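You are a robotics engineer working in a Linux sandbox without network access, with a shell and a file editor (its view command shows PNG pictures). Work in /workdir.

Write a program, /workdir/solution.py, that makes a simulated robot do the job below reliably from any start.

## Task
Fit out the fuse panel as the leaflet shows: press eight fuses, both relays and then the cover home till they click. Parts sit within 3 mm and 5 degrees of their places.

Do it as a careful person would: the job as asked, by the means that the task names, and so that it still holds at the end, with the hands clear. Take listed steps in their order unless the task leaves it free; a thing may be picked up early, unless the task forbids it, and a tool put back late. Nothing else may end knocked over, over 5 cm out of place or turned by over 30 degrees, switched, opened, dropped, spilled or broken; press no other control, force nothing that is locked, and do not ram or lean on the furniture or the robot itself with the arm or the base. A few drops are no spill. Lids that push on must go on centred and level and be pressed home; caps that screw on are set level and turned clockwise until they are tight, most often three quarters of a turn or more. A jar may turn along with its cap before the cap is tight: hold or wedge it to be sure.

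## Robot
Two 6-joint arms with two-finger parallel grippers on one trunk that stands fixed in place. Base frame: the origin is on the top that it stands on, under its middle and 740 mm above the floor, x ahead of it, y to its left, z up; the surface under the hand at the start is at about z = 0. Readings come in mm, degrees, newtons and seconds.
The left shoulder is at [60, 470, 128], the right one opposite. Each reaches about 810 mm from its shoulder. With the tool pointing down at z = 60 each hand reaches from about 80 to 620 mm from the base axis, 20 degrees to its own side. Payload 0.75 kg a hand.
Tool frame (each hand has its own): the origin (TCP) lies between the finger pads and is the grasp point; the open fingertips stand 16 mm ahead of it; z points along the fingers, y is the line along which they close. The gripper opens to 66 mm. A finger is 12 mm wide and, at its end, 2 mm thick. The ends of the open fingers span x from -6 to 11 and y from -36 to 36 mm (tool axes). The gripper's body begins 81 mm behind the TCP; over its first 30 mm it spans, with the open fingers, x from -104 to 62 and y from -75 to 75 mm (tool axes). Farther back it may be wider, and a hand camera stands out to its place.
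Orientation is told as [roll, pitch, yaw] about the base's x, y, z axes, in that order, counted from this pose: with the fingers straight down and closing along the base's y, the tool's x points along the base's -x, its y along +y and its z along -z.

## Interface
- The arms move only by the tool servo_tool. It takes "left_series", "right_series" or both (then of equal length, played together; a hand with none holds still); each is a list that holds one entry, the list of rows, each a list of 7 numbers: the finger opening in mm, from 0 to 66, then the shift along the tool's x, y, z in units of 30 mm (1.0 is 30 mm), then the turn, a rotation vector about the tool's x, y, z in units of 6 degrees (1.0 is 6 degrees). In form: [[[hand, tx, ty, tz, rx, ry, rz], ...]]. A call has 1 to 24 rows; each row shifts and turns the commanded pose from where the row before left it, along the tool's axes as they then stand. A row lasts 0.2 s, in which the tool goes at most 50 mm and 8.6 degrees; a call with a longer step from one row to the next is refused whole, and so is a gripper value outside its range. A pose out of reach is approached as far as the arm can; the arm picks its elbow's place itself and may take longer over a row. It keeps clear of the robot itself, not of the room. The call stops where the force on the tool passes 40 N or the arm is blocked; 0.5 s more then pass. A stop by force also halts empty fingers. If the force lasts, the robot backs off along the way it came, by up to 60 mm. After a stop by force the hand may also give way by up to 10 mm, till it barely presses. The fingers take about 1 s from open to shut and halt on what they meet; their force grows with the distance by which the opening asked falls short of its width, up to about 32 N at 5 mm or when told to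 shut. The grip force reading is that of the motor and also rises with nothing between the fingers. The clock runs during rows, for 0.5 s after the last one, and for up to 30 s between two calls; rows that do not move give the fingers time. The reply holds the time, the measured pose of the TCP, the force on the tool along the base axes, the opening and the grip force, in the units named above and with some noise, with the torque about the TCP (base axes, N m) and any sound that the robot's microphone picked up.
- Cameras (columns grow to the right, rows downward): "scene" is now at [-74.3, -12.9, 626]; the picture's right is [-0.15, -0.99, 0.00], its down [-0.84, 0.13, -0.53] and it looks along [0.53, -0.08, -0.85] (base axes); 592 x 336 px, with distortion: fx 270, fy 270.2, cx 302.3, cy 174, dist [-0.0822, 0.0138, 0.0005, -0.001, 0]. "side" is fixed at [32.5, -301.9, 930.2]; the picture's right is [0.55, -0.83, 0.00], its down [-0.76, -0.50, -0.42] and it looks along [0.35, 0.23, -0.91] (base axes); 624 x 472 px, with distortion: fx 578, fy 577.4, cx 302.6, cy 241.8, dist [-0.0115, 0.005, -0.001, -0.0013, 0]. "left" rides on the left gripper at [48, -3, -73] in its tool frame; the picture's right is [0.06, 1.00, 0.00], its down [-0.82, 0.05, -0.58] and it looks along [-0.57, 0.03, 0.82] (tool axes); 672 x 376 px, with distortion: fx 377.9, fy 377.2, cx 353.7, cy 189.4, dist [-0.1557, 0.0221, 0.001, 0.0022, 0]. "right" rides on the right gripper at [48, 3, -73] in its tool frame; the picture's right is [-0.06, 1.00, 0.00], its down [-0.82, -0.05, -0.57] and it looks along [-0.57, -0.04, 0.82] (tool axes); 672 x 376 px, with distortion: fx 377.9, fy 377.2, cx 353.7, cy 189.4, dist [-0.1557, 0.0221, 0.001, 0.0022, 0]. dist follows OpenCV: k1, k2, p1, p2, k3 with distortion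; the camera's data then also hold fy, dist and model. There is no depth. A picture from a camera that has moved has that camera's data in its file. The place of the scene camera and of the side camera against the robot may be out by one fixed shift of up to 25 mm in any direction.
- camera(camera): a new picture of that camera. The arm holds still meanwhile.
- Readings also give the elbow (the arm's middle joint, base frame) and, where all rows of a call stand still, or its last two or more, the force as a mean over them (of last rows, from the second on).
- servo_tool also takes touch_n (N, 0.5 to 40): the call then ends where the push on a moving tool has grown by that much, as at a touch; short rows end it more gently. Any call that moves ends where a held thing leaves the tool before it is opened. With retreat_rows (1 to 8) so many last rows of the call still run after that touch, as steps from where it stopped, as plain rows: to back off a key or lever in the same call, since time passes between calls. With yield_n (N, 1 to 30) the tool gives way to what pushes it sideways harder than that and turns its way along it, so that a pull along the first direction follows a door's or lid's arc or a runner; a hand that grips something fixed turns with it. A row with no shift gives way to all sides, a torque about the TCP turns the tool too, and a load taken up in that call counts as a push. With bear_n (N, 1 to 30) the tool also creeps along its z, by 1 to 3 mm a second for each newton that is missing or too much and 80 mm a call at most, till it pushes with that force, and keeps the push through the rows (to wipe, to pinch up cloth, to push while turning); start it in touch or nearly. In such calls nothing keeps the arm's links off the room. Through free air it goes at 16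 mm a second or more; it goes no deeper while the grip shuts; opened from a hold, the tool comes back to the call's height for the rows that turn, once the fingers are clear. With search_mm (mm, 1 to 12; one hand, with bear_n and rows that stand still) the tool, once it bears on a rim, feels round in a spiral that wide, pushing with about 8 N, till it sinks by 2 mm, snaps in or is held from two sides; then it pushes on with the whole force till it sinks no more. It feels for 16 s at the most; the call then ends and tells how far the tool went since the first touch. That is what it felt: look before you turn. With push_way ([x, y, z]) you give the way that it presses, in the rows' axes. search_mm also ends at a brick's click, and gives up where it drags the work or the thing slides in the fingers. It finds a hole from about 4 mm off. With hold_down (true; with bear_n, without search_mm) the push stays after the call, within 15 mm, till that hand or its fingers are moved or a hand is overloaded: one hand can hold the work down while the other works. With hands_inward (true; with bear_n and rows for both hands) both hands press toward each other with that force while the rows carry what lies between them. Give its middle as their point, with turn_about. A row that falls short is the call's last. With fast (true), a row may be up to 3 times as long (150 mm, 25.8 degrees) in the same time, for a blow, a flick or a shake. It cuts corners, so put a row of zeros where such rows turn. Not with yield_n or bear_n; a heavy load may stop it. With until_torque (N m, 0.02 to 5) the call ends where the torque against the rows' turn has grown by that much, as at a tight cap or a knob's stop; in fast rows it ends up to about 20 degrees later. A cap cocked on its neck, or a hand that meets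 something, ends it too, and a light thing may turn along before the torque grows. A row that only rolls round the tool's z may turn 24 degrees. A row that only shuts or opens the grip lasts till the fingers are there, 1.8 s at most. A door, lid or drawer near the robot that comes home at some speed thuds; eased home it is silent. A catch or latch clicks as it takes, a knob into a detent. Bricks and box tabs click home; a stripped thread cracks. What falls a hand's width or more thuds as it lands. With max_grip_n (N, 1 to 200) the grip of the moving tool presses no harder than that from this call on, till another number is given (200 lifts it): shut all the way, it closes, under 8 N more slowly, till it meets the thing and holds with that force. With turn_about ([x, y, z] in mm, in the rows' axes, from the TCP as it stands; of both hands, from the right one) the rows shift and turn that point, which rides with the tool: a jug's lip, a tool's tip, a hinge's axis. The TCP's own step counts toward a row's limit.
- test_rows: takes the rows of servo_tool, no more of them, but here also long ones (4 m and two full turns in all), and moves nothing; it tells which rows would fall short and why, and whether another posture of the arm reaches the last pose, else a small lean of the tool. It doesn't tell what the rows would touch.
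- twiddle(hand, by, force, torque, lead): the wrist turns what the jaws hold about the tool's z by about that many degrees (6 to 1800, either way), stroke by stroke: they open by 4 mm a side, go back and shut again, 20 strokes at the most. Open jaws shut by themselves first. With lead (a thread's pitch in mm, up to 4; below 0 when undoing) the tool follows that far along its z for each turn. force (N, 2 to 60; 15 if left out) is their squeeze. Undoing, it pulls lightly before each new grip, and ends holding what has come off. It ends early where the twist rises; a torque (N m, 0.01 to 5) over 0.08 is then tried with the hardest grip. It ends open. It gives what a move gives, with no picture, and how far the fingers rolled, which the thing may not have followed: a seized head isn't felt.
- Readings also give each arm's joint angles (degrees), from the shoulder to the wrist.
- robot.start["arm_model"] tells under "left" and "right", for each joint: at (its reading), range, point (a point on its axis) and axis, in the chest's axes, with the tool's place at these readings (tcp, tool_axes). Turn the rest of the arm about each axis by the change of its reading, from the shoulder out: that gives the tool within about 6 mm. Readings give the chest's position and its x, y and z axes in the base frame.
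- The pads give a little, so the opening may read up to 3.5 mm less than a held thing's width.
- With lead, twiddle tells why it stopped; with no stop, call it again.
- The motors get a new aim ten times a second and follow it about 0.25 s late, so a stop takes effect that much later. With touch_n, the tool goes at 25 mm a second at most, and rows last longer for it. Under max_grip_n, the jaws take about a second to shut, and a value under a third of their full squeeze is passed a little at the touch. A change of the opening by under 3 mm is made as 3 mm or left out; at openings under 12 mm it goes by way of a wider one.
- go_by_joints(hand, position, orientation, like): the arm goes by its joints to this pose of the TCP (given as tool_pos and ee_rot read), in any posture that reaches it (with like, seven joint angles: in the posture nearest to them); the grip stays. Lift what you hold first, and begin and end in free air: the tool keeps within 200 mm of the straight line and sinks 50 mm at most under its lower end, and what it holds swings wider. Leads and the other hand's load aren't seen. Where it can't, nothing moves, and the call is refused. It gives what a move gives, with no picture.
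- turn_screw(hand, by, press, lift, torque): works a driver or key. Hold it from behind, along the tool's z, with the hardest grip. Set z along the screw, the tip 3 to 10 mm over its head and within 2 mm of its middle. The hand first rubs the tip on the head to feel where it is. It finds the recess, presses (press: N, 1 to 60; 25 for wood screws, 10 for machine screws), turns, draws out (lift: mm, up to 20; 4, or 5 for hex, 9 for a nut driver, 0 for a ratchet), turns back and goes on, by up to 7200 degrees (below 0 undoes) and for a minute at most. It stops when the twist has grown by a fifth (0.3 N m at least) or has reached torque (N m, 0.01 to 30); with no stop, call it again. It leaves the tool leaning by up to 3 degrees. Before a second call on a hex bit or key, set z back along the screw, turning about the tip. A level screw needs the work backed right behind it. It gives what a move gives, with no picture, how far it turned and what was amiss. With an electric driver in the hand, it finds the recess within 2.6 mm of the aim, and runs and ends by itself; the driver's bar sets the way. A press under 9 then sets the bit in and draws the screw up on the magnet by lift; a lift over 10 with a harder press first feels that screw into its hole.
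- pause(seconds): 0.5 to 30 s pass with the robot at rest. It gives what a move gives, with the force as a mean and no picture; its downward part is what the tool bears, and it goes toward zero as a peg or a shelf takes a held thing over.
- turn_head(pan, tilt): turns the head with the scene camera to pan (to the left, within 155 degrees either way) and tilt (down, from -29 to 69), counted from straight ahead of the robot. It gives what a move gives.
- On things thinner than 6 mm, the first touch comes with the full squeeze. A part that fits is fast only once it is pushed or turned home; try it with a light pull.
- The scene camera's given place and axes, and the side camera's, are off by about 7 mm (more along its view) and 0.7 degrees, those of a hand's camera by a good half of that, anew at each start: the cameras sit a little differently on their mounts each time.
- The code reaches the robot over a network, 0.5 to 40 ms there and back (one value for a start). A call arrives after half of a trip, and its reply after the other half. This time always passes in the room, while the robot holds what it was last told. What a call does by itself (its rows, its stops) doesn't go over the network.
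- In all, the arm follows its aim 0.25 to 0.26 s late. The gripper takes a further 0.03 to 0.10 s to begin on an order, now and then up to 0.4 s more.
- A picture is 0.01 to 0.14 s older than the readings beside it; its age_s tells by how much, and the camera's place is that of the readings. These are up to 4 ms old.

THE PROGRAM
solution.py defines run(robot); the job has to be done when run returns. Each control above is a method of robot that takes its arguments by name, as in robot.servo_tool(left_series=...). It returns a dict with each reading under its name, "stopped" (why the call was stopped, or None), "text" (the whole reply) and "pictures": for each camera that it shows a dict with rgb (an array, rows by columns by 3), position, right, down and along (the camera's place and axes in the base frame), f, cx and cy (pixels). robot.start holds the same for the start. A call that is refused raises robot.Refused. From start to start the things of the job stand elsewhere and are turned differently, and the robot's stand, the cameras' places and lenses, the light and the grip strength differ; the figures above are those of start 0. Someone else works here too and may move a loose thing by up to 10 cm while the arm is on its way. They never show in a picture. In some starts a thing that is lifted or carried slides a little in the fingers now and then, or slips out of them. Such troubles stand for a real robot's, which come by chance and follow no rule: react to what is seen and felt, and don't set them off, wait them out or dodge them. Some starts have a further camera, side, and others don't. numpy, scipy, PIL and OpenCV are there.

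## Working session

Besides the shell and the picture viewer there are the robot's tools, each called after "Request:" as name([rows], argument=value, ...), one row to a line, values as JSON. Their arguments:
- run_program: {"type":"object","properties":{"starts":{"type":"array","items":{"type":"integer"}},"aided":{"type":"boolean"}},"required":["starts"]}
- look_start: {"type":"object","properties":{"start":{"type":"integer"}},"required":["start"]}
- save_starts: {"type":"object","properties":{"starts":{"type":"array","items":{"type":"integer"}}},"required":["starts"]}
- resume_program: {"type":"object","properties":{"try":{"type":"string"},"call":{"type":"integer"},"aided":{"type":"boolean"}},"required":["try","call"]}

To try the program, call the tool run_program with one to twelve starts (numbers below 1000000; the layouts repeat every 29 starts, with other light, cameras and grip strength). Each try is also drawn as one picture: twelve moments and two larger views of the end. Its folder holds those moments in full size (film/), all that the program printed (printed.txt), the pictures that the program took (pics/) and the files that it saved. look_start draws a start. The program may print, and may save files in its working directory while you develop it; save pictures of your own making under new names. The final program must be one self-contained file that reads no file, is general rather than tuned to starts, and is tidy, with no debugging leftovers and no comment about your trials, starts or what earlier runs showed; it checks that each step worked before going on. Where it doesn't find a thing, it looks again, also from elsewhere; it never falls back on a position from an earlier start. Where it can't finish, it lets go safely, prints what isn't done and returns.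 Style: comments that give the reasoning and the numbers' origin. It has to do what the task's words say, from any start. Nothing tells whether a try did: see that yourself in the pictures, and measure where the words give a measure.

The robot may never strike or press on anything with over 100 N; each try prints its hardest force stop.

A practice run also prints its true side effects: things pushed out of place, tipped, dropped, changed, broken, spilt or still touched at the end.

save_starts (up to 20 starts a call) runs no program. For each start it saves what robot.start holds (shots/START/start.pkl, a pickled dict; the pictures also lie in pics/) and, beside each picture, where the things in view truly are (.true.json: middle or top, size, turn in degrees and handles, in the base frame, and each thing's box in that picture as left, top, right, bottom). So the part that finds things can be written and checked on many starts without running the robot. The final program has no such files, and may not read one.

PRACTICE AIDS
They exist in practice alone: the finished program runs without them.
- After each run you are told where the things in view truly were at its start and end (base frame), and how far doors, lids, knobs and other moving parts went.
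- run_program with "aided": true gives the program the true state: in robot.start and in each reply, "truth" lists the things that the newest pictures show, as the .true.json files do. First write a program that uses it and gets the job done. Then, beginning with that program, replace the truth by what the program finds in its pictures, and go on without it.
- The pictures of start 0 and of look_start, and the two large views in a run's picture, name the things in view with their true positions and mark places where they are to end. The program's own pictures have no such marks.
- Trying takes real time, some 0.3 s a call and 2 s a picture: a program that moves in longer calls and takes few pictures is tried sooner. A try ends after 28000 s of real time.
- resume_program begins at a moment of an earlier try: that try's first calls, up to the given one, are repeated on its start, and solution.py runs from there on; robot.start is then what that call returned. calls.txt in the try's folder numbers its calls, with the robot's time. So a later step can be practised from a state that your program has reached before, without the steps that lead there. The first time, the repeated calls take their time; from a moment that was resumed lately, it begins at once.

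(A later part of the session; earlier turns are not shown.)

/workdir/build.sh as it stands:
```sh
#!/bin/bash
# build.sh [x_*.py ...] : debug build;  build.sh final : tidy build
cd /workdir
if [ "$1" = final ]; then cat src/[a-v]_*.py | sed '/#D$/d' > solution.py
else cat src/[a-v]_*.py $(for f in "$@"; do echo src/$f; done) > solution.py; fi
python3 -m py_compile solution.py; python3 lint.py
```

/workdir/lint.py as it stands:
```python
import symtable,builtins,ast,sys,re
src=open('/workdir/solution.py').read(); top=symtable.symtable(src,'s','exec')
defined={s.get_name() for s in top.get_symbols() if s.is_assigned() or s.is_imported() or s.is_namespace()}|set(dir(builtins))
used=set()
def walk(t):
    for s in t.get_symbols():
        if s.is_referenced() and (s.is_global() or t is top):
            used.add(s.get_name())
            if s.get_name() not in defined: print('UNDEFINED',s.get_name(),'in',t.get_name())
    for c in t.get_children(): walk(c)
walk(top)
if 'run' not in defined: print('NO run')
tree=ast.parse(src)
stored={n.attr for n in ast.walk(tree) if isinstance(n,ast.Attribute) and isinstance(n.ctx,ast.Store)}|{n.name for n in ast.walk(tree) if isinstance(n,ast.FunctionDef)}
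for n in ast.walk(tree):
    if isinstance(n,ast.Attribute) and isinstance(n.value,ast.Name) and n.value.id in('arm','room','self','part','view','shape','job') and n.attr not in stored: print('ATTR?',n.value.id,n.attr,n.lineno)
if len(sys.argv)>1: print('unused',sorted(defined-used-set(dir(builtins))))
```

Request:
run_program(starts=[153,154,155,156,157,158,159,160,161,162,163,164], aided=true)

```text
start 153: the program ran to its end; ended at 1329 s after 1055 calls; force stops 0; side effects: none; picture: runs/046_start153/film.png
truly, at the start (base frame, mm): red blade fuse middle [251.0, -161.0, 3.0], turned 15.0 degrees; blue blade fuse middle [344.0, -356.0, 3.0], turned 71.0 degrees; orange blade fuse middle [493.0, -6.0, 3.0], turned 100.0 degrees; green blade fuse middle [277.0, 68.0, 3.0], turned -164.0 degrees; brown blade fuse middle [462.0, -184.0, 3.0], turned -51.0 degrees; yellow blade fuse middle [354.0, -192.0, 3.0], turned 36.0 degrees; red blade fuse middle [204.0, -337.0, 3.0], turned -138.0 degrees; blue blade fuse middle [216.0, -77.0, 3.0], turned 58.0 degrees; relay middle [479.0, -118.0, 8.0], turned -43.0 degrees; relay middle [426.0, -349.0, 8.0], turned -35.0 degrees; clear panel cover middle [299.0, 187.0, 28.0], turned 0.0 degrees; purple blade fuse middle [335.0, -239.0, 18.0], turned -90.0 degrees; fuse holder middle [355.0, -260.0, 9.0], turned -90.0 degrees; white blade fuse middle [263.0, -281.0, 18.0], turned -90.0 degrees; leaflet middle [629.0, -60.0, 133.0], turned -90.0 degrees; brass crank nut middle [410.0, 290.0, 16.0], turned -90.0 degrees
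truly, at the end (base frame, mm): red blade fuse middle [385.0, 12.0, 41.0], turned 90.0 degrees; blue blade fuse middle [385.0, -21.0, 40.0], turned 90.0 degrees; orange blade fuse middle [385.0, -54.0, 40.0], turned 90.0 degrees; green blade fuse middle [385.0, -87.0, 40.0], turned 90.0 degrees; brown blade fuse middle [338.0, 12.0, 41.0], turned 90.0 degrees; yellow blade fuse middle [338.0, -21.0, 40.0], turned 90.0 degrees; red blade fuse middle [338.0, -54.0, 40.0], turned 90.0 degrees; blue blade fuse middle [338.0, -87.0, 40.0], turned 90.0 degrees; relay middle [338.0, -128.0, 46.0], turned 90.0 degrees; relay middle [385.0, -128.0, 46.0], turned 90.0 degrees; clear panel cover middle [355.0, -60.0, 58.0], turned 90.0 degrees; food mill bowl middle [377.0, 566.0, 66.0], turned -90.0 degrees; small pumpkin roll middle [265.0, -520.0, 37.0], turned -90.0 degrees; sugared slate board middle [265.0, -520.0, 4.0], turned -90.0 degrees; mill paddle middle [325.0, 325.0, 62.0], turned -90.0 degrees; bearing sleeve middle [410.0, 360.0, 32.0], turned -90.0 degrees
Setback: the part has slid in the fingers
Setback: the fingers shut on nothing
Setback: the part does not go into its socket
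VERDICT ok [1. 1.]

start 154: the program ran to its end; ended at 1217 s after 894 calls; force stops 0; side effects: none; picture: runs/046_start154/film.png
truly, at the start (base frame, mm): red blade fuse middle [470.0, -71.0, 3.0], turned 12.0 degrees; blue blade fuse middle [231.0, -22.0, 3.0], turned -169.0 degrees; orange blade fuse middle [490.0, -230.0, 3.0], turned -119.0 degrees; green blade fuse middle [361.0, -374.0, 3.0], turned 174.0 degrees; brown blade fuse middle [170.0, -60.0, 3.0], turned -43.0 degrees; yellow blade fuse middle [464.0, -107.0, 3.0], turned 86.0 degrees; red blade fuse middle [139.0, -227.0, 3.0], turned -24.0 degrees; blue blade fuse middle [484.0, -150.0, 3.0], turned 44.0 degrees; relay middle [177.0, -170.0, 8.0], turned 121.0 degrees; relay middle [479.0, 60.0, 8.0], turned -107.0 degrees; clear panel cover middle [325.0, 137.0, 28.0], turned -10.0 degrees; fuse holder middle [355.0, -260.0, 9.0], turned -90.0 degrees; purple blade fuse middle [335.0, -239.0, 18.0], turned -90.0 degrees; white blade fuse middle [263.0, -281.0, 18.0], turned -90.0 degrees; small pumpkin roll middle [265.0, -520.0, 37.0], turned -90.0 degrees; leaflet middle [630.0, -44.0, 133.0], turned -91.0 degrees
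truly, at the end (base frame, mm): red blade fuse middle [385.0, 12.0, 40.0], turned 90.0 degrees; blue blade fuse middle [338.0, -87.0, 40.0], turned 90.0 degrees; orange blade fuse middle [385.0, -54.0, 40.0], turned 90.0 degrees; green blade fuse middle [385.0, -87.0, 40.0], turned 90.0 degrees; brown blade fuse middle [338.0, 12.0, 40.0], turned 90.0 degrees; yellow blade fuse middle [338.0, -21.0, 41.0], turned 90.0 degrees; red blade fuse middle [338.0, -54.0, 40.0], turned 90.0 degrees; blue blade fuse middle [385.0, -21.0, 40.0], turned 90.0 degrees; relay middle [385.0, -128.0, 46.0], turned 90.0 degrees; relay middle [338.0, -128.0, 46.0], turned 90.0 degrees; clear panel cover middle [355.0, -60.0, 58.0], turned -90.0 degrees; small pumpkin roll middle [265.0, -520.0, 37.0], turned -90.0 degrees; food mill bowl middle [377.0, 565.0, 66.0], turned -90.0 degrees; sugared slate board middle [265.0, -520.0, 4.0], turned -90.0 degrees; mill paddle middle [325.0, 325.0, 62.0], turned -90.0 degrees; bearing sleeve middle [410.0, 360.0, 32.0], turned -90.0 degrees
VERDICT ok [1. 1.]

start 155: the program ran to its end; ended at 1100 s after 820 calls; force stops 0; side effects: none; picture: runs/046_start155/film.png
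truly, at the start (base frame, mm): red blade fuse middle [239.0, -131.0, 3.0], turned -118.0 degrees; blue blade fuse middle [271.0, -9.0, 3.0], turned -105.0 degrees; orange blade fuse middle [228.0, -12.0, 3.0], turned -174.0 degrees; green blade fuse middle [166.0, -27.0, 3.0], turned -123.0 degrees; brown blade fuse middle [478.0, 86.0, 3.0], turned 46.0 degrees; yellow blade fuse middle [367.0, -193.0, 3.0], turned -47.0 degrees; red blade fuse middle [329.0, -358.0, 3.0], turned -118.0 degrees; blue blade fuse middle [207.0, -218.0, 3.0], turned 133.0 degrees; relay middle [442.0, -46.0, 8.0], turned 2.0 degrees; relay middle [127.0, -80.0, 8.0], turned 151.0 degrees; clear panel cover middle [345.0, 152.0, 28.0], turned -175.0 degrees; purple blade fuse middle [335.0, -239.0, 18.0], turned -90.0 degrees; fuse holder middle [355.0, -260.0, 9.0], turned -90.0 degrees; white blade fuse middle [263.0, -281.0, 18.0], turned -90.0 degrees; brass crank nut middle [410.0, 290.0, 16.0], turned -90.0 degrees; mill paddle middle [325.0, 325.0, 62.0], turned -90.0 degrees
truly, at the end (base frame, mm): red blade fuse middle [385.0, 12.0, 40.0], turned 90.0 degrees; blue blade fuse middle [385.0, -21.0, 41.0], turned 90.0 degrees; orange blade fuse middle [385.0, -54.0, 40.0], turned 90.0 degrees; green blade fuse middle [385.0, -87.0, 41.0], turned 90.0 degrees; brown blade fuse middle [338.0, 12.0, 40.0], turned 90.0 degrees; yellow blade fuse middle [338.0, -21.0, 40.0], turned 90.0 degrees; red blade fuse middle [338.0, -54.0, 40.0], turned 90.0 degrees; blue blade fuse middle [338.0, -87.0, 40.0], turned 90.0 degrees; relay middle [338.0, -128.0, 46.0], turned 90.0 degrees; relay middle [385.0, -128.0, 46.0], turned 90.0 degrees; clear panel cover middle [355.0, -60.0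, 58.0], turned -90.0 degrees; small pumpkin roll middle [265.0, -520.0, 37.0], turned -90.0 degrees; food mill bowl middle [377.0, 566.0, 66.0], turned -90.0 degrees; sugared slate board middle [265.0, -520.0, 4.0], turned -90.0 degrees; mill paddle middle [325.0, 325.0, 62.0], turned -90.0 degrees; bearing sleeve middle [410.0, 360.0, 32.0], turned -90.0 degrees
VERDICT ok [1. 2.]

start 156: the program ran to its end; ended at 1154 s after 900 calls; force stops 0; side effects: none; picture: runs/046_start156/film.png
truly, at the start (base frame, mm): red blade fuse middle [463.0, -68.0, 3.0], turned -164.0 degrees; blue blade fuse middle [449.0, -116.0, 3.0], turned -126.0 degrees; orange blade fuse middle [458.0, -439.0, 3.0], turned -14.0 degrees; green blade fuse middle [172.0, -228.0, 3.0], turned -5.0 degrees; brown blade fuse middle [510.0, -386.0, 3.0], turned -73.0 degrees; yellow blade fuse middle [179.0, -174.0, 3.0], turned -3.0 degrees; red blade fuse middle [351.0, 38.0, 3.0], turned 84.0 degrees; blue blade fuse middle [358.0, -241.0, 3.0], turned 177.0 degrees; relay middle [222.0, -103.0, 8.0], turned -89.0 degrees; relay middle [114.0, -153.0, 8.0], turned -33.0 degrees; clear panel cover middle [378.0, 131.0, 28.0], turned -4.0 degrees; purple blade fuse middle [335.0, -289.0, 18.0], turned -90.0 degrees; fuse holder middle [355.0, -310.0, 9.0], turned -90.0 degrees; white blade fuse middle [263.0, -331.0, 18.0], turned -90.0 degrees; brass crank nut middle [410.0, 240.0, 16.0], turned -90.0 degrees; mill paddle middle [325.0, 275.0, 62.0], turned -90.0 degrees
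truly, at the end (base frame, mm): red blade fuse middle [385.0, -38.0, 40.0], turned 90.0 degrees; blue blade fuse middle [385.0, -71.0, 41.0], turned 90.0 degrees; orange blade fuse middle [385.0, -104.0, 41.0], turned 90.0 degrees; green blade fuse middle [385.0, -137.0, 41.0], turned 90.0 degrees; brown blade fuse middle [338.0, -38.0, 40.0], turned 90.0 degrees; yellow blade fuse middle [338.0, -71.0, 40.0], turned 90.0 degrees; red blade fuse middle [338.0, -104.0, 41.0], turned 90.0 degrees; blue blade fuse middle [338.0, -137.0, 40.0], turned 90.0 degrees; relay middle [385.0, -178.0, 46.0], turned 90.0 degrees; relay middle [338.0, -178.0, 46.0], turned 90.0 degrees; clear panel cover middle [355.0, -110.0, 58.0], turned -90.0 degrees; food mill bowl middle [377.0, 515.0, 66.0], turned -90.0 degrees; small pumpkin roll middle [265.0, -570.0, 37.0], turned -90.0 degrees; white blade fuse middle [263.0, -331.0, 18.0], turned -90.0 degrees; sugared slate board middle [265.0, -570.0, 4.0], turned -90.0 degrees; purple blade fuse middle [335.0, -289.0, 18.0], turned -90.0 degrees
Setback: the part has slid in the fingers
VERDICT ok [1. 1.]

start 157: the program ran to its end; ended at 1311 s after 943 calls; force stops 0; side effects: none; picture: runs/046_start157/film.png
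truly, at the start (base frame, mm): red blade fuse middle [478.0, -106.0, 3.0], turned -23.0 degrees; blue blade fuse middle [604.0, -289.0, 3.0], turned 135.0 degrees; orange blade fuse middle [294.0, 68.0, 3.0], turned 178.0 degrees; green blade fuse middle [492.0, -234.0, 3.0], turned -47.0 degrees; brown blade fuse middle [184.0, -297.0, 3.0], turned 16.0 degrees; yellow blade fuse middle [393.0, 70.0, 9.0], turned 133.0 degrees; red blade fuse middle [218.0, -172.0, 3.0], turned 153.0 degrees; blue blade fuse middle [306.0, -202.0, 3.0], turned -179.0 degrees; relay middle [447.0, -172.0, 8.0], turned 33.0 degrees; relay middle [258.0, -101.0, 8.0], turned 121.0 degrees; clear panel cover middle [310.0, 177.0, 28.0], turned 177.0 degrees; purple blade fuse middle [335.0, -239.0, 18.0], turned -90.0 degrees; white blade fuse middle [263.0, -281.0, 18.0], turned -90.0 degrees; fuse holder middle [355.0, -260.0, 9.0], turned -90.0 degrees; brass crank nut middle [410.0, 290.0, 16.0], turned -90.0 degrees; thumb nut middle [465.0, 285.0, 16.0], turned -90.0 degrees
truly, at the end (base frame, mm): red blade fuse middle [385.0, 12.0, 40.0], turned 90.0 degrees; blue blade fuse middle [338.0, -87.0, 41.0], turned 90.0 degrees; orange blade fuse middle [385.0, -54.0, 41.0], turned 90.0 degrees; green blade fuse middle [385.0, -87.0, 40.0], turned 90.0 degrees; brown blade fuse middle [338.0, 12.0, 40.0], turned 90.0 degrees; yellow blade fuse middle [338.0, -21.0, 40.0], turned 90.0 degrees; red blade fuse middle [338.0, -54.0, 40.0], turned 90.0 degrees; blue blade fuse middle [385.0, -21.0, 40.0], turned 90.0 degrees; relay middle [385.0, -128.0, 47.0], turned 90.0 degrees; relay middle [338.0, -128.0, 46.0], turned 90.0 degrees; clear panel cover middle [355.0, -60.0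, 58.0], turned 90.0 degrees; food mill bowl middle [377.0, 565.0, 66.0], turned -90.0 degrees; small pumpkin roll middle [265.0, -520.0, 37.0], turned -90.0 degrees; sugared slate board middle [265.0, -520.0, 4.0], turned -90.0 degrees; mill paddle middle [325.0, 325.0, 62.0], turned -90.0 degrees; bearing sleeve middle [410.0, 360.0, 32.0], turned -90.0 degrees
VERDICT ok [1. 2.]

start 158: the program ran to its end; ended at 1176 s after 917 calls; force stops 0; side effects: none; picture: runs/046_start158/film.png
truly, at the start (base frame, mm): red blade fuse middle [498.0, -354.0, 3.0], turned -118.0 degrees; blue blade fuse middle [249.0, -246.0, 3.0], turned -167.0 degrees; orange blade fuse middle [433.0, -275.0, 8.0], turned 89.0 degrees; green blade fuse middle [457.0, -437.0, 3.0], turned 2.0 degrees; brown blade fuse middle [358.0, 7.0, 3.0], turned -13.0 degrees; yellow blade fuse middle [465.0, -185.0, 3.0], turned -64.0 degrees; red blade fuse middle [500.0, -306.0, 3.0], turned 147.0 degrees; blue blade fuse middle [503.0, -201.0, 3.0], turned -8.0 degrees; relay middle [498.0, -261.0, 8.0], turned -160.0 degrees; relay middle [455.0, -122.0, 8.0], turned 74.0 degrees; clear panel cover middle [206.0, 35.0, 28.0], turned -146.0 degrees; mill paddle middle [325.0, 225.0, 62.0], turned -90.0 degrees; brass crank nut middle [410.0, 190.0, 16.0], turned -90.0 degrees; purple blade fuse middle [335.0, -339.0, 18.0], turned -90.0 degrees; mill parts board middle [365.0, 225.0, 10.0], turned -90.0 degrees; white blade fuse middle [263.0, -381.0, 18.0], turned -90.0 degrees
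truly, at the end (base frame, mm): red blade fuse middle [385.0, -88.0, 40.0], turned 90.0 degrees; blue blade fuse middle [385.0, -121.0, 40.0], turned 90.0 degrees; orange blade fuse middle [385.0, -154.0, 40.0], turned 90.0 degrees; green blade fuse middle [385.0, -187.0, 40.0], turned 90.0 degrees; brown blade fuse middle [338.0, -88.0, 41.0], turned 90.0 degrees; yellow blade fuse middle [338.0, -121.0, 40.0], turned 90.0 degrees; red blade fuse middle [338.0, -154.0, 40.0], turned 90.0 degrees; blue blade fuse middle [338.0, -187.0, 40.0], turned 90.0 degrees; relay middle [338.0, -228.0, 46.0], turned 90.0 degrees; relay middle [385.0, -228.0, 46.0], turned 90.0 degrees; clear panel cover middle [355.0, -160.0, 58.0], turned 90.0 degrees; food mill bowl middle [377.0, 466.0, 66.0], turned -90.0 degrees; white blade fuse middle [263.0, -381.0, 18.0], turned -90.0 degrees; small pumpkin roll middle [265.0, -620.0, 37.0], turned -90.0 degrees; purple blade fuse middle [335.0, -339.0, 18.0], turned -90.0 degrees; fuse holder middle [355.0, -360.0, 9.0], turned -90.0 degrees
VERDICT ok [1. 1.]

start 159: the program ran to its end; ended at 1301 s after 1011 calls; force stops 0; side effects: none; picture: runs/046_start159/film.png
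truly, at the start (base frame, mm): red blade fuse middle [507.0, -318.0, 3.0], turned 65.0 degrees; blue blade fuse middle [481.0, 14.0, 3.0], turned 153.0 degrees; orange blade fuse middle [484.0, -171.0, 3.0], turned -5.0 degrees; green blade fuse middle [583.0, -317.0, 3.0], turned 154.0 degrees; brown blade fuse middle [424.0, -342.0, 3.0], turned -118.0 degrees; yellow blade fuse middle [458.0, -114.0, 3.0], turned 6.0 degrees; red blade fuse middle [360.0, -341.0, 3.0], turned 67.0 degrees; blue blade fuse middle [222.0, 5.0, 3.0], turned 148.0 degrees; relay middle [205.0, -259.0, 8.0], turned 10.0 degrees; relay middle [173.0, -43.0, 8.0], turned -42.0 degrees; clear panel cover middle [330.0, 160.0, 28.0], turned 3.0 degrees; food mill bowl middle [377.0, 565.0, 66.0], turned -90.0 degrees; bearing sleeve middle [410.0, 360.0, 32.0], turned -90.0 degrees; white blade fuse middle [263.0, -281.0, 18.0], turned -90.0 degrees; purple blade fuse middle [335.0, -239.0, 18.0], turned -90.0 degrees; fuse holder middle [355.0, -260.0, 9.0], turned -90.0 degrees
truly, at the end (base frame, mm): red blade fuse middle [338.0, -54.0, 40.0], turned 90.0 degrees; blue blade fuse middle [385.0, -21.0, 40.0], turned 90.0 degrees; orange blade fuse middle [385.0, -54.0, 40.0], turned 90.0 degrees; green blade fuse middle [385.0, -87.0, 40.0], turned 90.0 degrees; brown blade fuse middle [338.0, 12.0, 40.0], turned 90.0 degrees; yellow blade fuse middle [338.0, -21.0, 40.0], turned 90.0 degrees; red blade fuse middle [385.0, 12.0, 40.0], turned 90.0 degrees; blue blade fuse middle [338.0, -87.0, 40.0], turned 90.0 degrees; relay middle [385.0, -128.0, 46.0], turned 90.0 degrees; relay middle [338.0, -128.0, 47.0], turned 90.0 degrees; clear panel cover middle [355.0, -60.0,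 58.0], turned 90.0 degrees; food mill bowl middle [377.0, 565.0, 66.0], turned -90.0 degrees; small pumpkin roll middle [265.0, -520.0, 37.0], turned -90.0 degrees; sugared slate board middle [265.0, -520.0, 4.0], turned -90.0 degrees; mill paddle middle [325.0, 325.0, 62.0], turned -90.0 degrees; bearing sleeve middle [410.0, 360.0, 32.0], turned -90.0 degrees
Setback: stopped in row 3 (right hand): the held thing left the tool; the commanded pose is now the measured one
Setback: the part has slid in the fingers
VERDICT ok [1. 2.]

start 160: the program ran to its end; ended at 1292 s after 970 calls; force stops 0; side effects: none; picture: runs/046_start160/film.png
truly, at the start (base frame, mm): red blade fuse middle [178.0, -34.0, 3.0], turned 14.0 degrees; blue blade fuse middle [470.0, -67.0, 3.0], turned -25.0 degrees; orange blade fuse middle [453.0, -364.0, 3.0], turned 9.0 degrees; green blade fuse middle [460.0, -123.0, 3.0], turned -56.0 degrees; brown blade fuse middle [207.0, -125.0, 3.0], turned -74.0 degrees; yellow blade fuse middle [508.0, -196.0, 3.0], turned 93.0 degrees; red blade fuse middle [158.0, -267.0, 3.0], turned -129.0 degrees; blue blade fuse middle [202.0, -180.0, 3.0], turned 32.0 degrees; relay middle [380.0, 148.0, 8.0], turned 31.0 degrees; relay middle [394.0, -351.0, 8.0], turned 100.0 degrees; clear panel cover middle [222.0, 145.0, 28.0], turned 6.0 degrees; purple blade fuse middle [335.0, -239.0, 18.0], turned -90.0 degrees; fuse holder middle [355.0, -260.0, 9.0], turned -90.0 degrees; white blade fuse middle [263.0, -281.0, 18.0], turned -90.0 degrees; small pumpkin roll middle [265.0, -520.0, 37.0], turned -90.0 degrees; brass crank nut middle [410.0, 290.0, 16.0], turned -90.0 degrees
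truly, at the end (base frame, mm): red blade fuse middle [385.0, 12.0, 40.0], turned 90.0 degrees; blue blade fuse middle [338.0, -87.0, 40.0], turned 90.0 degrees; orange blade fuse middle [385.0, -54.0, 41.0], turned 90.0 degrees; green blade fuse middle [385.0, -87.0, 41.0], turned 90.0 degrees; brown blade fuse middle [338.0, 12.0, 41.0], turned 90.0 degrees; yellow blade fuse middle [338.0, -21.0, 40.0], turned 90.0 degrees; red blade fuse middle [338.0, -54.0, 41.0], turned 90.0 degrees; blue blade fuse middle [385.0, -21.0, 40.0], turned 90.0 degrees; relay middle [385.0, -128.0, 47.0], turned 90.0 degrees; relay middle [338.0, -128.0, 46.0], turned 90.0 degrees; clear panel cover middle [355.0, -60.0, 58.0], turned 90.0 degrees; food mill bowl middle [377.0, 565.0, 66.0], turned -90.0 degrees; small pumpkin roll middle [265.0, -520.0, 37.0], turned -90.0 degrees; sugared slate board middle [265.0, -520.0, 4.0], turned -90.0 degrees; mill paddle middle [325.0, 325.0, 62.0], turned -90.0 degrees; bearing sleeve middle [410.0, 360.0, 32.0], turned -90.0 degrees
Setback: the part is not where it was left
Setback: the part is no longer there
VERDICT ok [1. 2.]

start 161: the program ran to its end; ended at 1124 s after 849 calls; force stops 0; side effects: none; picture: runs/046_start161/film.png
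truly, at the start (base frame, mm): red blade fuse middle [235.0, -127.0, 3.0], turned 95.0 degrees; blue blade fuse middle [192.0, -205.0, 3.0], turned 22.0 degrees; orange blade fuse middle [234.0, -181.0, 3.0], turned -104.0 degrees; green blade fuse middle [438.0, -386.0, 3.0], turned -79.0 degrees; brown blade fuse middle [203.0, -43.0, 3.0], turned 129.0 degrees; yellow blade fuse middle [489.0, -197.0, 3.0], turned -3.0 degrees; red blade fuse middle [426.0, -199.0, 3.0], turned -84.0 degrees; blue blade fuse middle [151.0, -144.0, 3.0], turned 146.0 degrees; relay middle [373.0, -192.0, 8.0], turned 57.0 degrees; relay middle [479.0, -146.0, 8.0], turned -39.0 degrees; clear panel cover middle [340.0, 160.0, 28.0], turned -8.0 degrees; purple blade fuse middle [335.0, -239.0, 18.0], turned -90.0 degrees; white blade fuse middle [263.0, -281.0, 18.0], turned -90.0 degrees; fuse holder middle [355.0, -260.0, 9.0], turned -90.0 degrees; brass crank nut middle [410.0, 290.0, 16.0], turned -90.0 degrees; mill paddle middle [325.0, 325.0, 62.0], turned -90.0 degrees
truly, at the end (base frame, mm): red blade fuse middle [338.0, -54.0, 40.0], turned 90.0 degrees; blue blade fuse middle [338.0, -87.0, 40.0], turned 90.0 degrees; orange blade fuse middle [385.0, -54.0, 40.0], turned 90.0 degrees; green blade fuse middle [385.0, -87.0, 40.0], turned 90.0 degrees; brown blade fuse middle [338.0, 12.0, 40.0], turned 90.0 degrees; yellow blade fuse middle [338.0, -21.0, 40.0], turned 90.0 degrees; red blade fuse middle [385.0, 12.0, 40.0], turned 90.0 degrees; blue blade fuse middle [385.0, -21.0, 41.0], turned 90.0 degrees; relay middle [338.0, -128.0, 46.0], turned 90.0 degrees; relay middle [385.0, -128.0, 46.0], turned 90.0 degrees; clear panel cover middle [355.0, -60.0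, 58.0], turned -90.0 degrees; food mill bowl middle [377.0, 565.0, 66.0], turned -90.0 degrees; small pumpkin roll middle [265.0, -520.0, 37.0], turned -90.0 degrees; sugared slate board middle [265.0, -520.0, 4.0], turned -90.0 degrees; mill paddle middle [325.0, 325.0, 62.0], turned -90.0 degrees; bearing sleeve middle [410.0, 360.0, 32.0], turned -90.0 degrees
Setback: stopped in row 22 (right hand): the held thing left the tool; the commanded pose is now the measured one
VERDICT ok [1. 1.]

start 162: the program ran to its end; ended at 1352 s after 976 calls; force stops 0; side effects: none; picture: runs/046_start162/film.png
truly, at the start (base frame, mm): red blade fuse middle [202.0, -322.0, 3.0], turned 28.0 degrees; blue blade fuse middle [451.0, -195.0, 3.0], turned 151.0 degrees; orange blade fuse middle [460.0, 81.0, 3.0], turned -26.0 degrees; green blade fuse middle [501.0, -199.0, 3.0], turned -47.0 degrees; brown blade fuse middle [284.0, -345.0, 3.0], turned -47.0 degrees; yellow blade fuse middle [453.0, -72.0, 3.0], turned -10.0 degrees; red blade fuse middle [144.0, -127.0, 3.0], turned 106.0 degrees; blue blade fuse middle [338.0, -350.0, 3.0], turned 128.0 degrees; relay middle [488.0, 29.0, 8.0], turned -136.0 degrees; relay middle [210.0, -34.0, 8.0], turned 136.0 degrees; clear panel cover middle [400.0, 173.0, 28.0], turned -169.0 degrees; purple blade fuse middle [335.0, -239.0, 18.0], turned -90.0 degrees; white blade fuse middle [263.0, -281.0, 18.0], turned -90.0 degrees; fuse holder middle [355.0, -260.0, 9.0], turned -90.0 degrees; brass crank nut middle [410.0, 290.0, 16.0], turned -90.0 degrees; mill paddle middle [325.0, 325.0, 62.0], turned -90.0 degrees
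truly, at the end (base frame, mm): red blade fuse middle [338.0, -54.0, 41.0], turned 90.0 degrees; blue blade fuse middle [338.0, -87.0, 40.0], turned 90.0 degrees; orange blade fuse middle [385.0, -54.0, 40.0], turned 90.0 degrees; green blade fuse middle [385.0, -87.0, 40.0], turned 90.0 degrees; brown blade fuse middle [338.0, 12.0, 41.0], turned 90.0 degrees; yellow blade fuse middle [338.0, -21.0, 40.0], turned 90.0 degrees; red blade fuse middle [385.0, 12.0, 41.0], turned 90.0 degrees; blue blade fuse middle [385.0, -21.0, 40.0], turned 90.0 degrees; relay middle [385.0, -128.0, 47.0], turned 90.0 degrees; relay middle [338.0, -128.0, 47.0], turned 90.0 degrees; clear panel cover middle [355.0, -60.0, 58.0], turned -90.0 degrees; food mill bowl middle [377.0, 565.0, 66.0], turned -90.0 degrees; small pumpkin roll middle [265.0, -520.0, 37.0], turned -90.0 degrees; sugared slate board middle [265.0, -520.0, 4.0], turned -90.0 degrees; mill paddle middle [325.0, 325.0, 62.0], turned -90.0 degrees; bearing sleeve middle [410.0, 360.0, 32.0], turned -90.0 degrees
Setback: stopped in row 4 (right hand): the held thing left the tool; the commanded pose is now the measured one
VERDICT ok [1. 2.]

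start 163: the program ran to its end; ended at 1506 s after 1071 calls; force stops 0; side effects: none; picture: runs/046_start163/film.png
truly, at the start (base frame, mm): red blade fuse middle [333.0, -194.0, 3.0], turned 151.0 degrees; blue blade fuse middle [242.0, -54.0, 3.0], turned 40.0 degrees; orange blade fuse middle [246.0, 11.0, 3.0], turned -62.0 degrees; green blade fuse middle [468.0, -60.0, 3.0], turned -71.0 degrees; brown blade fuse middle [487.0, -137.0, 3.0], turned -24.0 degrees; yellow blade fuse middle [441.0, -138.0, 3.0], turned 46.0 degrees; red blade fuse middle [251.0, -344.0, 3.0], turned 36.0 degrees; blue blade fuse middle [244.0, -176.0, 3.0], turned -29.0 degrees; relay middle [473.0, -14.0, 8.0], turned 164.0 degrees; relay middle [446.0, 44.0, 13.0], turned -47.0 degrees; clear panel cover middle [346.0, 157.0, 28.0], turned 9.0 degrees; purple blade fuse middle [335.0, -239.0, 18.0], turned -90.0 degrees; white blade fuse middle [263.0, -281.0, 18.0], turned -90.0 degrees; fuse holder middle [355.0, -260.0, 9.0], turned -90.0 degrees; brass crank nut middle [410.0, 290.0, 16.0], turned -90.0 degrees; mill paddle middle [325.0, 325.0, 62.0], turned -90.0 degrees
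truly, at the end (base frame, mm): red blade fuse middle [385.0, 12.0, 40.0], turned 90.0 degrees; blue blade fuse middle [338.0, -87.0, 40.0], turned 90.0 degrees; orange blade fuse middle [385.0, -54.0, 40.0], turned 90.0 degrees; green blade fuse middle [385.0, -87.0, 40.0], turned 90.0 degrees; brown blade fuse middle [338.0, 12.0, 40.0], turned 90.0 degrees; yellow blade fuse middle [338.0, -21.0, 40.0], turned 90.0 degrees; red blade fuse middle [338.0, -54.0, 40.0], turned 90.0 degrees; blue blade fuse middle [385.0, -21.0, 40.0], turned 90.0 degrees; relay middle [385.0, -128.0, 46.0], turned 90.0 degrees; relay middle [338.0, -128.0, 46.0], turned 90.0 degrees; clear panel cover middle [355.0, -60.0, 58.0], turned 90.0 degrees; food mill bowl middle [377.0, 565.0, 66.0], turned -90.0 degrees; small pumpkin roll middle [265.0, -520.0, 37.0], turned -90.0 degrees; sugared slate board middle [265.0, -520.0, 4.0], turned -90.0 degrees; mill paddle middle [325.0, 325.0, 62.0], turned -90.0 degrees; bearing sleeve middle [410.0, 360.0, 32.0], turned -90.0 degrees
Setback: stopped in row 15 (right hand): the held thing left the tool; the commanded pose is now the measured one
Setback: the part is no longer there
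Setback: the part is no longer there
VERDICT ok [0. 1.]

start 164: the program ran to its end; ended at 1089 s after 832 calls; force stops 0; side effects: none; picture: runs/046_start164/film.png
truly, at the start (base frame, mm): red blade fuse middle [150.0, -316.0, 3.0], turned 161.0 degrees; blue blade fuse middle [417.0, -374.0, 3.0], turned 94.0 degrees; orange blade fuse middle [346.0, -372.0, 3.0], turned 71.0 degrees; green blade fuse middle [148.0, -43.0, 3.0], turned -102.0 degrees; brown blade fuse middle [131.0, -199.0, 3.0], turned 50.0 degrees; yellow blade fuse middle [94.0, -118.0, 3.0], turned 73.0 degrees; red blade fuse middle [222.0, 58.0, 3.0], turned 70.0 degrees; blue blade fuse middle [192.0, -9.0, 3.0], turned -75.0 degrees; relay middle [165.0, -91.0, 8.0], turned -109.0 degrees; relay middle [354.0, -193.0, 12.0], turned 17.0 degrees; clear panel cover middle [369.0, 129.0, 28.0], turned -13.0 degrees; food mill bowl middle [377.0, 565.0, 66.0], turned -90.0 degrees; bearing sleeve middle [410.0, 360.0, 32.0], turned -90.0 degrees; thumb nut middle [465.0, 365.0, 16.0], turned -90.0 degrees; mill paddle middle [325.0, 325.0, 62.0], turned -90.0 degrees; mill parts board middle [365.0, 325.0, 10.0], turned -90.0 degrees
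truly, at the end (base frame, mm): red blade fuse middle [385.0, 12.0, 40.0], turned 90.0 degrees; blue blade fuse middle [385.0, -21.0, 41.0], turned 90.0 degrees; orange blade fuse middle [385.0, -54.0, 41.0], turned 90.0 degrees; green blade fuse middle [385.0, -87.0, 40.0], turned 90.0 degrees; brown blade fuse middle [338.0, 12.0, 40.0], turned 90.0 degrees; yellow blade fuse middle [338.0, -21.0, 40.0], turned 90.0 degrees; red blade fuse middle [338.0, -54.0, 41.0], turned 90.0 degrees; blue blade fuse middle [338.0, -87.0, 40.0], turned 90.0 degrees; relay middle [385.0, -128.0, 46.0], turned 90.0 degrees; relay middle [338.0, -128.0, 46.0], turned 90.0 degrees; clear panel cover middle [355.0, -60.0, 58.0], turned -89.0 degrees; food mill bowl middle [377.0, 565.0, 66.0], turned -90.0 degrees; small pumpkin roll middle [265.0, -520.0, 37.0], turned -90.0 degrees; sugared slate board middle [265.0, -520.0, 4.0], turned -90.0 degrees; mill paddle middle [325.0, 325.0, 62.0], turned -90.0 degrees; bearing sleeve middle [410.0, 360.0, 32.0], turned -90.0 degrees
VERDICT ok [1. 1.]
```

```bash
cd /workdir && grep -n "SETBACK\|MISSED\|TIGHT\|LEANS\|DRAG\|MISCALLED\|heard.*thud\|STOPPED" runs/046_start*/out.txt | cut -c1-170 | head -70
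```

```text
runs/046_start153/out.txt:289:756 SETBACK the part has slid in the fingers
runs/046_start153/out.txt:339:850 SETBACK the fingers shut on nothing
runs/046_start153/out.txt:474:1066   MISSED 8.63200354866538 [array([ 0.46,  0.03, 10.28])] [-1.  0.  0.]
runs/046_start153/out.txt:502:1078   MISSED 8.556418170106596 [array([ 0.46,  0.03, 10.28]), array([0.13, 0.28, 9.73])] [-1.25  0.    0.  ]
runs/046_start153/out.txt:530:1090   MISSED 8.811494474255625 [array([ 0.46,  0.03, 10.28]), array([0.13, 0.28, 9.73]), array([-0.64,  0.52,  8.98])] [-1.5  -0.25  0.  ]
runs/046_start153/out.txt:559:1102   MISSED 8.945752038093744 [array([ 0.46,  0.03, 10.28]), array([0.13, 0.28, 9.73]), array([-0.64,  0.52,  8.98]), array([-1.14,  0.22,
runs/046_start153/out.txt:583:1112   MISSED 9.443373748690192 [array([ 0.46,  0.03, 10.28]), array([0.13, 0.28, 9.73]), array([-0.64,  0.52,  8.98]), array([-1.14,  0.22,
runs/046_start153/out.txt:585:1114 SETBACK the part does not go into its socket
runs/046_start156/out.txt:147:495 SETBACK the part has slid in the fingers
runs/046_start159/out.txt:40:385 STOPPED stopped in row 3 (right hand): the held thing left the tool; the commanded pose 
runs/046_start159/out.txt:41:385 SETBACK stopped in row 3 (right hand): the held thing left the tool; the commanded pose is now the measured one
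runs/046_start159/out.txt:210:688 SETBACK the part has slid in the fingers
runs/046_start159/out.txt:541:1221   MISSED 5.895484005870898 [array([-0.2 ,  0.79, 10.04])] [ 0.5  -0.25  0.  ]
runs/046_start160/out.txt:324:778 SETBACK the part is not where it was left
runs/046_start160/out.txt:378:960 SETBACK the part is no longer there
runs/046_start161/out.txt:173:540 STOPPED stopped in row 22 (right hand): the held thing left the tool; the commanded pose
runs/046_start161/out.txt:174:540 SETBACK stopped in row 22 (right hand): the held thing left the tool; the commanded pose is now the measured one
runs/046_start162/out.txt:10:221   MISCALLED blue brown
runs/046_start162/out.txt:169:706   MISSED 3.0486987802447842 [] [0. 0. 0.]
runs/046_start162/out.txt:356:954 STOPPED stopped in row 4 (right hand): the held thing left the tool; the commanded pose 
runs/046_start162/out.txt:357:954 SETBACK stopped in row 4 (right hand): the held thing left the tool; the commanded pose is now the measured one
runs/046_start163/out.txt:242:749 heard thud
runs/046_start163/out.txt:243:749 STOPPED stopped in row 15 (right hand): the held thing left the tool; the commanded pose
runs/046_start163/out.txt:244:749 SETBACK stopped in row 15 (right hand): the held thing left the tool; the commanded pose is now the measured one
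runs/046_start163/out.txt:447:1198 SETBACK the part is no longer there
runs/046_start163/out.txt:453:1241 SETBACK the part is no longer there
```

```bash
cd /workdir && grep -h "tips True\|tips False" runs/046_start*/out.txt | cut -c1-150; grep -h "END cpu" runs/046_start*/out.txt | tr '\n' ' '
```

```text
59 tips True [ 3.15 -0.28 15.33] res [1.52 0.76 0.75 0.41 0.28 0.24] [ 0.49  0.13 -0.38 -0.77  1.97  0.27]
121 tips True [ 3.44  0.31 15.12] res [0.63 0.66 0.55 0.18 0.25 0.13] [-0.16  0.07  0.25  1.33  1.42 -3.88]
58 tips True [ 3.27 -0.54 15.14] res [1.48 0.82 1.07 0.39 0.34 0.3 ] [ 0.7   0.    0.02 -3.12 -2.24  0.65]
107 tips True [ 3.55  0.29 15.16] res [0.53 1.17 0.46 0.52 0.33 0.47] [-0.43 -0.25  0.48  0.06  0.3   3.37]
56 tips True [ 3.08 -0.23 15.14] res [1.07 0.8  1.01 0.44 0.65 0.33] [ 0.84  0.18 -0.35 -1.69  0.6  -1.44]
104 tips True [ 3.45  0.31 15.22] res [0.83 0.78 0.25 0.28 0.35 0.22] [-0.45  0.04 -0.03  0.44 -0.33  1.3 ]
43 tips True [ 3.09 -0.19 15.06] res [0.53 0.5  0.88 0.52 0.56 0.45] [ 0.55  0.28 -0.77 -1.17 -0.35 -1.81]
91 tips True [ 3.51  0.09 15.07] res [0.96 1.11 0.46 0.3  0.36 0.22] [-1.05 -0.2   0.27  4.42  0.12  1.87]
56 tips True [ 3.17 -0.05 15.15] res [0.68 0.87 0.65 0.43 0.28 0.24] [-0.05 -0.05 -0.21  1.66  0.19 -1.6 ]
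103 tips True [ 3.26  0.49 14.93] res [0.68 1.09 0.77 0.49 0.29 0.3 ] [-0.04 -0.1   0.73 -2.78  0.04  1.83]
58 tips True [ 3.36 -0.28 15.08] res [0.88 0.37 0.41 0.17 0.43 0.08] [ 0.04  0.16 -0.04  0.91  0.09 -1.33]
111 tips True [ 3.42  0.26 14.76] res [0.68 0.3  0.96 0.07 0.32 0.08] [-0.69  0.31 -0.28  2.22 -0.05 -2.39]
50 tips True [ 3.07 -0.25 14.98] res [0.99 0.72 1.28 0.5  0.48 0.42] [ 0.27  0.34 -0.71 -0.56 -0.88  0.25]
98 tips True [ 3.46 -0.05 15.15] res [0.72 0.62 0.65 0.32 0.29 0.11] [ 0.05  0.46 -0.17 -1.23 -0.13  0.41]
47 tips True [ 3.34 -0.03 15.09] res [0.72 0.77 0.91 0.47 0.36 0.25] [ 0.41  0.21 -0.14 -0.17  0.73  0.96]
108 tips True [ 3.3   0.38 15.04] res [1.04 0.23 0.43 0.06 0.45 0.08] [-0.64  0.36 -0.06  0.23  0.71 -1.19]
55 tips True [ 3.09 -0.4  15.17] res [0.73 1.07 1.19 0.37 0.5  0.26] [ 0.44 -0.15 -0.32 -2.19  1.2  -5.14]
115 tips True [ 3.33  0.36 15.07] res [1.09 0.5  0.47 0.13 0.31 0.1 ] [-0.31 -0.01  0.15 -0.72  1.95 -2.37]
58 tips True [ 3.27 -0.34 15.24] res [0.61 1.01 1.03 0.39 0.37 0.3 ] [ 0.27  0.28 -0.85 -0.14  0.6  -3.86]
118 tips True [ 3.26  0.38 15.03] res [0.72 0.37 0.58 0.16 0.4  0.2 ] [-0.67 -0.23 -0.08  3.39  1.34 -0.66]
55 tips True [ 3.42  0.32 15.17] res [0.9  0.43 0.59 0.39 0.47 0.38] [ 0.34  0.29 -0.42 -0.36  2.26 -3.72]
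101 tips True [ 3.85 -0.35 15.36] res [0.62 0.9  0.42 0.24 0.25 0.18] [-0.42 -0.06  0.    1.9  -1.57  2.3 ]
56 tips True [ 3.03 -0.28 15.1 ] res [1.12 1.15 1.77 0.48 0.77 0.44] [ 0.59  0.5  -0.49  0.88  1.72 -2.91]
113 tips True [ 3.45  0.27 15.  ] res [0.69 1.66 0.33 0.61 0.21 0.56] [-0.42 -0.05 -0.    0.83 -0.6   1.94]
1329 END cpu 134 1217 END cpu 134 1100 END cpu 126 1154 END cpu 122 1311 END cpu 180 1176 END cpu 129 1301 END cpu 142 1292 END cpu 143 1124 END cpu 125 1352 END cpu 144 1506 END cpu 172 1089 END cpu 115 
```

```bash
cd /workdir && sed -n 440,475p runs/046_start153/out.txt | cut -c1-150; echo ...; sed -n 560,640p runs/046_start153/out.txt | cut -c1-150
```

```text
1026 take relay [  70.62 -291.25    7.5 ] right 45
1039   refit take [0.89 1.  ] [-0.47 -1.17  0.12 -0.19  0.21  1.35]
1042   sunk [-1.25  0.04 -1.26] [-5.8  0.4  3.8]
1042   gap 21.2
1044   refit lift [1. 1.] [-0.33 -0.02  0.12 -0.35 -0.21  0.09]
1044   grip [9.54 0.   0.04] [ 8.54  0.03 -1.32]
1054   fix 2 [ 0.05  0.96  0.18 -0.06  0.02 -0.11]
1055      true [ 1. -2. 20.] 1 1.0 hand [ 30.94 -70.29  75.42] roll 0.3 gap 21.2
1056      true [ 2.  0. 19.] 1 1.0 hand [ 31.7  -68.25  74.74] roll 0.1 gap 21.2
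1056      true [ 1.  1. 14.] 1 1.0 hand [ 31.31 -66.76  70.  ] roll -0.2 gap 21.2
1057      true [ 1.  0. 13.] 1 1.0 hand [ 30.76 -67.67  68.87] roll 0.0 gap 21.2
1058      true [ 1.  0. 12.] 1 1.0 hand [ 30.73 -68.06  67.71] roll -0.2 gap 21.2
1059      true [ 2.  0. 10.] 1 1.0 hand [ 31.52 -68.41  66.23] roll -0.0 gap 21.2
1059   fix 3 [ 0.1   0.41  0.33 -0.29  0.02  0.26]
1059   head 0.92 [-0.01 -0.23]
1060      true [2. 1. 9.] 1 1.0 hand [ 32.15 -68.09  64.16] roll -0.4 gap 21.2
1060   down 11.3 [ 0.96 -0.08] 11.4 [0.  1.7 3.3]
1060      true [1. 1. 8.] 3 1.0 hand [ 31.64 -67.98  63.04] roll -0.1 gap 21.2
1060   down 9.4 [0.46 0.06] 10.3 [ 0.3 -0.2  4.7]
1061      true [1. 1. 8.] 3 1.0 hand [ 31.63 -68.01  63.04] roll -0.2 gap 21.2
1061   down 8.3 [0.46 0.03] 10.3 [-2.1  0.4  6.3]
1062      true [1. 1. 7.] 2 2.0 hand [ 31.62 -67.39  62.22] roll -0.1 gap 21.2
1062   down 8.3 [0.42 0.66] 9.5 [ 0.  -1.8  7.1]
1062      true [1. 1. 6.] 3 2.0 hand [ 31.7  -67.15  61.67] roll -0.3 gap 21.2
1062   down 7.5 [0.53 0.86] 8.9 [-0.8  1.2  9.3]
1063      true [1. 1. 6.] 3 2.0 hand [ 31.67 -67.11  61.51] roll -0.4 gap 21.2
1063   down 6.9 [0.48 0.88] 8.7 [-2.7  1.7 12.5]
1064      true [1. 1. 6.] 2 2.0 hand [ 31.58 -67.11  61.32] roll -0.4 gap 21.2
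1064   down 6.8 [0.38 0.88] 8.6 [-1.6  0.6 11.6]
1064      true [1. 1. 6.] 3 2.0 hand [ 31.51 -67.06  61.12] roll -0.5 gap 21.2
1064   press 3 [ 31.51 -67.06  61.12] [-2.9  0.2 17.8] 21.2
1065      true [1. 1. 6.] 3 2.0 hand [ 31.42 -67.06  61.13] roll -0.6 gap 21.2
1065   press 6 [ 31.42 -67.06  61.13] [-1.1  0.2 20.9] 21.2
1066      true [1. 1. 6.] 3 2.0 hand [ 31.68 -67.27  61.39] roll -0.7 gap 21.2
1066   MISSED 8.63200354866538 [array([ 0.46,  0.03, 10.28])] [-1.  0.  0.]
1067      true [ 2.  4. 22.] 3 2.0 hand [ 32.73 -65.01  77.47] roll -2.4 gap 21.2
...
1103      true [ 1.  4. 22.] 3 2.0 hand [ 30.75 -64.95  77.79] roll -2.5 gap 21.2
1104      true [ 2.  2. 23.] 1 2.0 hand [ 32.21 -67.46  78.68] roll -1.3 gap 21.2
1104      true [ 3.  0. 16.] 1 2.0 hand [ 33.49 -68.65  71.9 ] roll -0.5 gap 21.2
1105      true [ 3.  1. 14.] 0 2.0 hand [ 33.35 -68.31  69.18] roll -0.2 gap 21.2
1106      true [ 2.  2. 12.] 0 2.0 hand [ 32.73 -67.04  67.73] roll -0.3 gap 21.2
1107      true [ 2.  1. 10.] 0 2.0 hand [ 32.51 -67.83  65.92] roll -0.3 gap 21.2
1107   fix 3 [-0.   -0.24  0.09  0.16  0.02 -0.15]
1107   head 0.92 [-0.01 -0.29]
1107      true [3. 1. 9.] 0 2.0 hand [ 32.74 -67.81  64.42] roll -0.4 gap 21.2
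1107   down 11.1 [-0.    0.18] 11.7 [0.7 0.8 4. ]
1108      true [2. 0. 7.] 0 2.0 hand [ 32.62 -68.35  62.61] roll -0.4 gap 21.2
1108   down 9.7 [-0.14 -0.36] 9.9 [0.4 0.7 2.4]
1109      true [3. 0. 7.] 0 2.0 hand [ 33.48 -68.37  62.28] roll -0.4 gap 21.2
1109   down 7.9 [ 0.68 -0.38] 9.5 [-0.4  0.9  5.5]
1110      true [3. 1. 7.] 0 2.0 hand [ 33.73 -68.15  62.22] roll -0.6 gap 21.2
1110   down 7.5 [ 0.92 -0.18] 9.5 [-0.9 -1.2  7.1]
1110      true [3. 1. 7.] 1 2.0 hand [ 33.66 -67.88  62.15] roll -0.6 gap 21.2
1110   down 7.5 [0.83 0.08] 9.4 [-1.3 -1.8 10.3]
1111      true [3. 1. 7.] 1 2.0 hand [ 33.39 -67.67  61.98] roll -0.4 gap 21.2
1111   press 3 [ 33.39 -67.67  61.98] [-3.4 -5.5 14.8] 21.2
1112      true [3. 1. 7.] 1 2.0 hand [ 33.32 -67.46  61.91] roll -0.3 gap 21.2
1112   press 6 [ 33.32 -67.46  61.91] [-3.1 -1.2 19.5] 21.2
1112      true [3. 1. 7.] 1 2.0 hand [ 33.42 -67.63  62.21] roll -0.3 gap 21.2
1112   MISSED 9.443373748690192 [array([ 0.46,  0.03, 10.28]), array([0.13, 0.28, 9.73]), array([-0.64,  0.52,  8.98]), array([-1.14,  0.22,  9.77]), 
1114      true [ 4.  4. 23.] 3 2.0 hand [ 34.29 -64.87  78.47] roll -2.4 gap 21.2
1114 SETBACK the part does not go into its socket
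1132   examine relay 1 False [-110.66   -7.86    7.5 ] [0. 0. 1.] 0.19 0.09
1140   examine relay 2 True [-109.47   -7.82    7.5 ] [0. 0. 1.] 0.44 0.3
1144   examine relay 3 True [-109.55   -7.55    7.5 ] [0. 0. 1.] 0.55 1.59
1146 take relay [-109.55   -7.55    7.5 ] right 45
1154   refit take [1. 1.] [-1.4  -0.61  0.47 -0.1   0.4   0.6 ]
1160   sunk [-0.12 -0.69 -1.93] [ 2.5  6.6 -4.3]
1161   gap 21.2
1162   refit lift [1. 1.] [-0.17 -0.07  0.88  0.12 -0.18  0.06]
1162   grip [9.54 0.   0.04] [ 8.1   0.06 -1.37]
1171   fix 2 [ 0.04  0.66  0.22 -0.05  0.02 -0.08]
1172      true [ 0. -1. 21.] 2 1.0 hand [ 30.26 -68.91  74.83] roll 0.2 gap 21.2
1173      true [ 1.  0. 18.] 2 1.0 hand [ 31.09 -67.62  72.26] roll 0.4 gap 21.2
1174      true [ 1.  1. 16.] 2 1.0 hand [ 31.82 -66.9   69.75] roll 0.0 gap 21.2
1175      true [ 1. -1. 15.] 2 1.0 hand [ 32.04 -68.65  69.01] roll 0.2 gap 21.2
1175      true [ 1.  0. 15.] 2 1.0 hand [ 30.96 -67.39  68.38] roll 0.2 gap 21.2
1176      true [ 1.  0. 14.] 2 1.0 hand [ 31.23 -67.39  67.95] roll 0.2 gap 21.2
1177      true [ 1. -1. 13.] 2 1.0 hand [ 32.02 -69.05  66.98] roll 0.5 gap 21.2
1178      true [ 0.  0. 13.] 2 1.0 hand [ 30.83 -67.96  66.58] roll 0.4 gap 21.2
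1178   fix 3 [-0.01  0.71  0.34 -0.31  0.01  0.22]
1178   head 1.0 [-0.05 -0.21]
1178      true [ 1.  1. 12.] 2 1.0 hand [ 31.48 -67.84  65.63] roll 0.1 gap 21.2
1178   down 11.2 [0.21 0.22] 12.4 [0.  2.  3.3]
1179      true [0. 0. 9.] 2 1.0 hand [ 30.99 -68.01  62.91] roll 0.4 gap 21.2
1179   down 10.4 [-0.26  0.09] 9.7 [-0.3  1.4  2.7]
1180      true [0. 0. 8.] 1 1.0 hand [ 30.61 -68.38  61.3 ] roll 0.0 gap 21.2
1180   down 7.7 [-0.61 -0.33] 8.1 [-1.1  2.1  3.9]
1180      true [0. 1. 7.] 1 1.0 hand [ 30.92 -68.07  60.9 ] roll 0.1 gap 21.2
1180   down 6.1 [-0.3  -0.01] 7.7 [-3.9 -4.5  6.5]
1181      true [0. 2. 6.] 1 1.0 hand [ 30.7  -66.99  59.36] roll -0.0 gap 21.2
1181   down 5.7 [-0.54  1.05] 6.2 [-4.9 -1.9 10.1]
1182      true [0. 2. 6.] 1 2.0 hand [ 30.68 -66.87  59.03] roll -0.0 gap 21.2
1182   down 4.2 [-0.59  1.17] 5.8 [-5.8 -1.9  9.4]
1183      true [0. 2. 6.] 1 2.0 hand [ 30.68 -66.89  59.04] roll -0.0 gap 21.2
1183   down 3.8 [-0.64  1.15] 5.8 [-6.9 -1.7 13.9]
1183      true [0. 2. 5.] 1 2.0 hand [ 30.66 -67.    57.93] roll 0.1 gap 21.2
1183   press 3 [ 30.66 -67.    57.93] [-5.6 -3.5 15.6] 21.2
1184      true [0. 1. 3.] 1 1.0 hand [ 30.74 -67.23  56.11] roll -0.1 gap 21.2
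1184   press 6 [ 30.74 -67.23  56.11] [-4.9 -3.9 17.7] 21.2
1185      true [0. 1. 3.] 1 1.0 hand [ 30.74 -67.22  55.89] roll -0.3 gap 21.2
1185   press 9 [ 30.74 -67.22  55.89] [-6.  -3.9 20.5] 21.2
1185      true [0. 1. 2.] 1 1.0 hand [ 30.63 -67.37  55.6 ] roll -0.4 gap 21.2
1185   press 12 [ 30.63 -67.37  55.6 ] [-6.3 -2.5 25.7] 21.2
1186 heard snap
1186      true [0. 0. 0.] 0 1.0 hand [ 30.9  -68.25  53.51] roll -0.1 gap 21.2
1186   press 15 [ 30.9  -68.25  53.51] [-6.4 -5.  30. ] 21.2
1187      true [0. 0. 0.] 0 1.0 hand [ 31.22 -68.55  53.84] roll -0.1 gap 21.2
1188      true [0. 0. 0.] 0 0.0 hand [ 30.8  -68.67  53.52] roll -0.2 gap 37.3
1189      true [0. 0. 0.] 0 0.0 hand [ 32.19 -65.26  70.29] roll -2.3 gap 37.3
1190      true [0. 0. 0.] 0 0.0 hand [ 30.58 -65.71  87.63] roll -2.1 gap 37.3
1190   fix 5 [ 0.34  0.02 -0.56  0.15 -0.03 -0.04]
1190   head 1.0 [ 0.13 -0.37]
1190 RESULT relay 30.0 -68
1190 fetch relay [121.74 -59.57   7.5 ] right gap 34.0 lean -15 -> [-130.    -30.      4.29]
1203   refit pick [1.] [-0.66  0.14  0.81  0.21  0.26 -0.31]
1206   sunk [-0.55  0.62  0.19] [1.3 1.5 3.3]
```

```bash
cd /workdir && ./build.sh final; python3 lint.py 1; wc solution.py; awk '{ if (length($0)>120) n++; if (length($0)>130) m++; if (length($0)>140) k++ } END {print n,m,k}' solution.py; grep -n "dbg\|TAG\|note(\|LOG\|truth\|open(" solution.py; python3 -m pyflakes solution.py 2>&1 | head; python3 -m pycodestyle --max-line-length=140 solution.py 2>&1 | head -20
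```

```text
unused ['run']
  2160  14948 110511 solution.py
44 8 
python3.13: No module named pyflakes
python3.13: No module named pycodestyle
```

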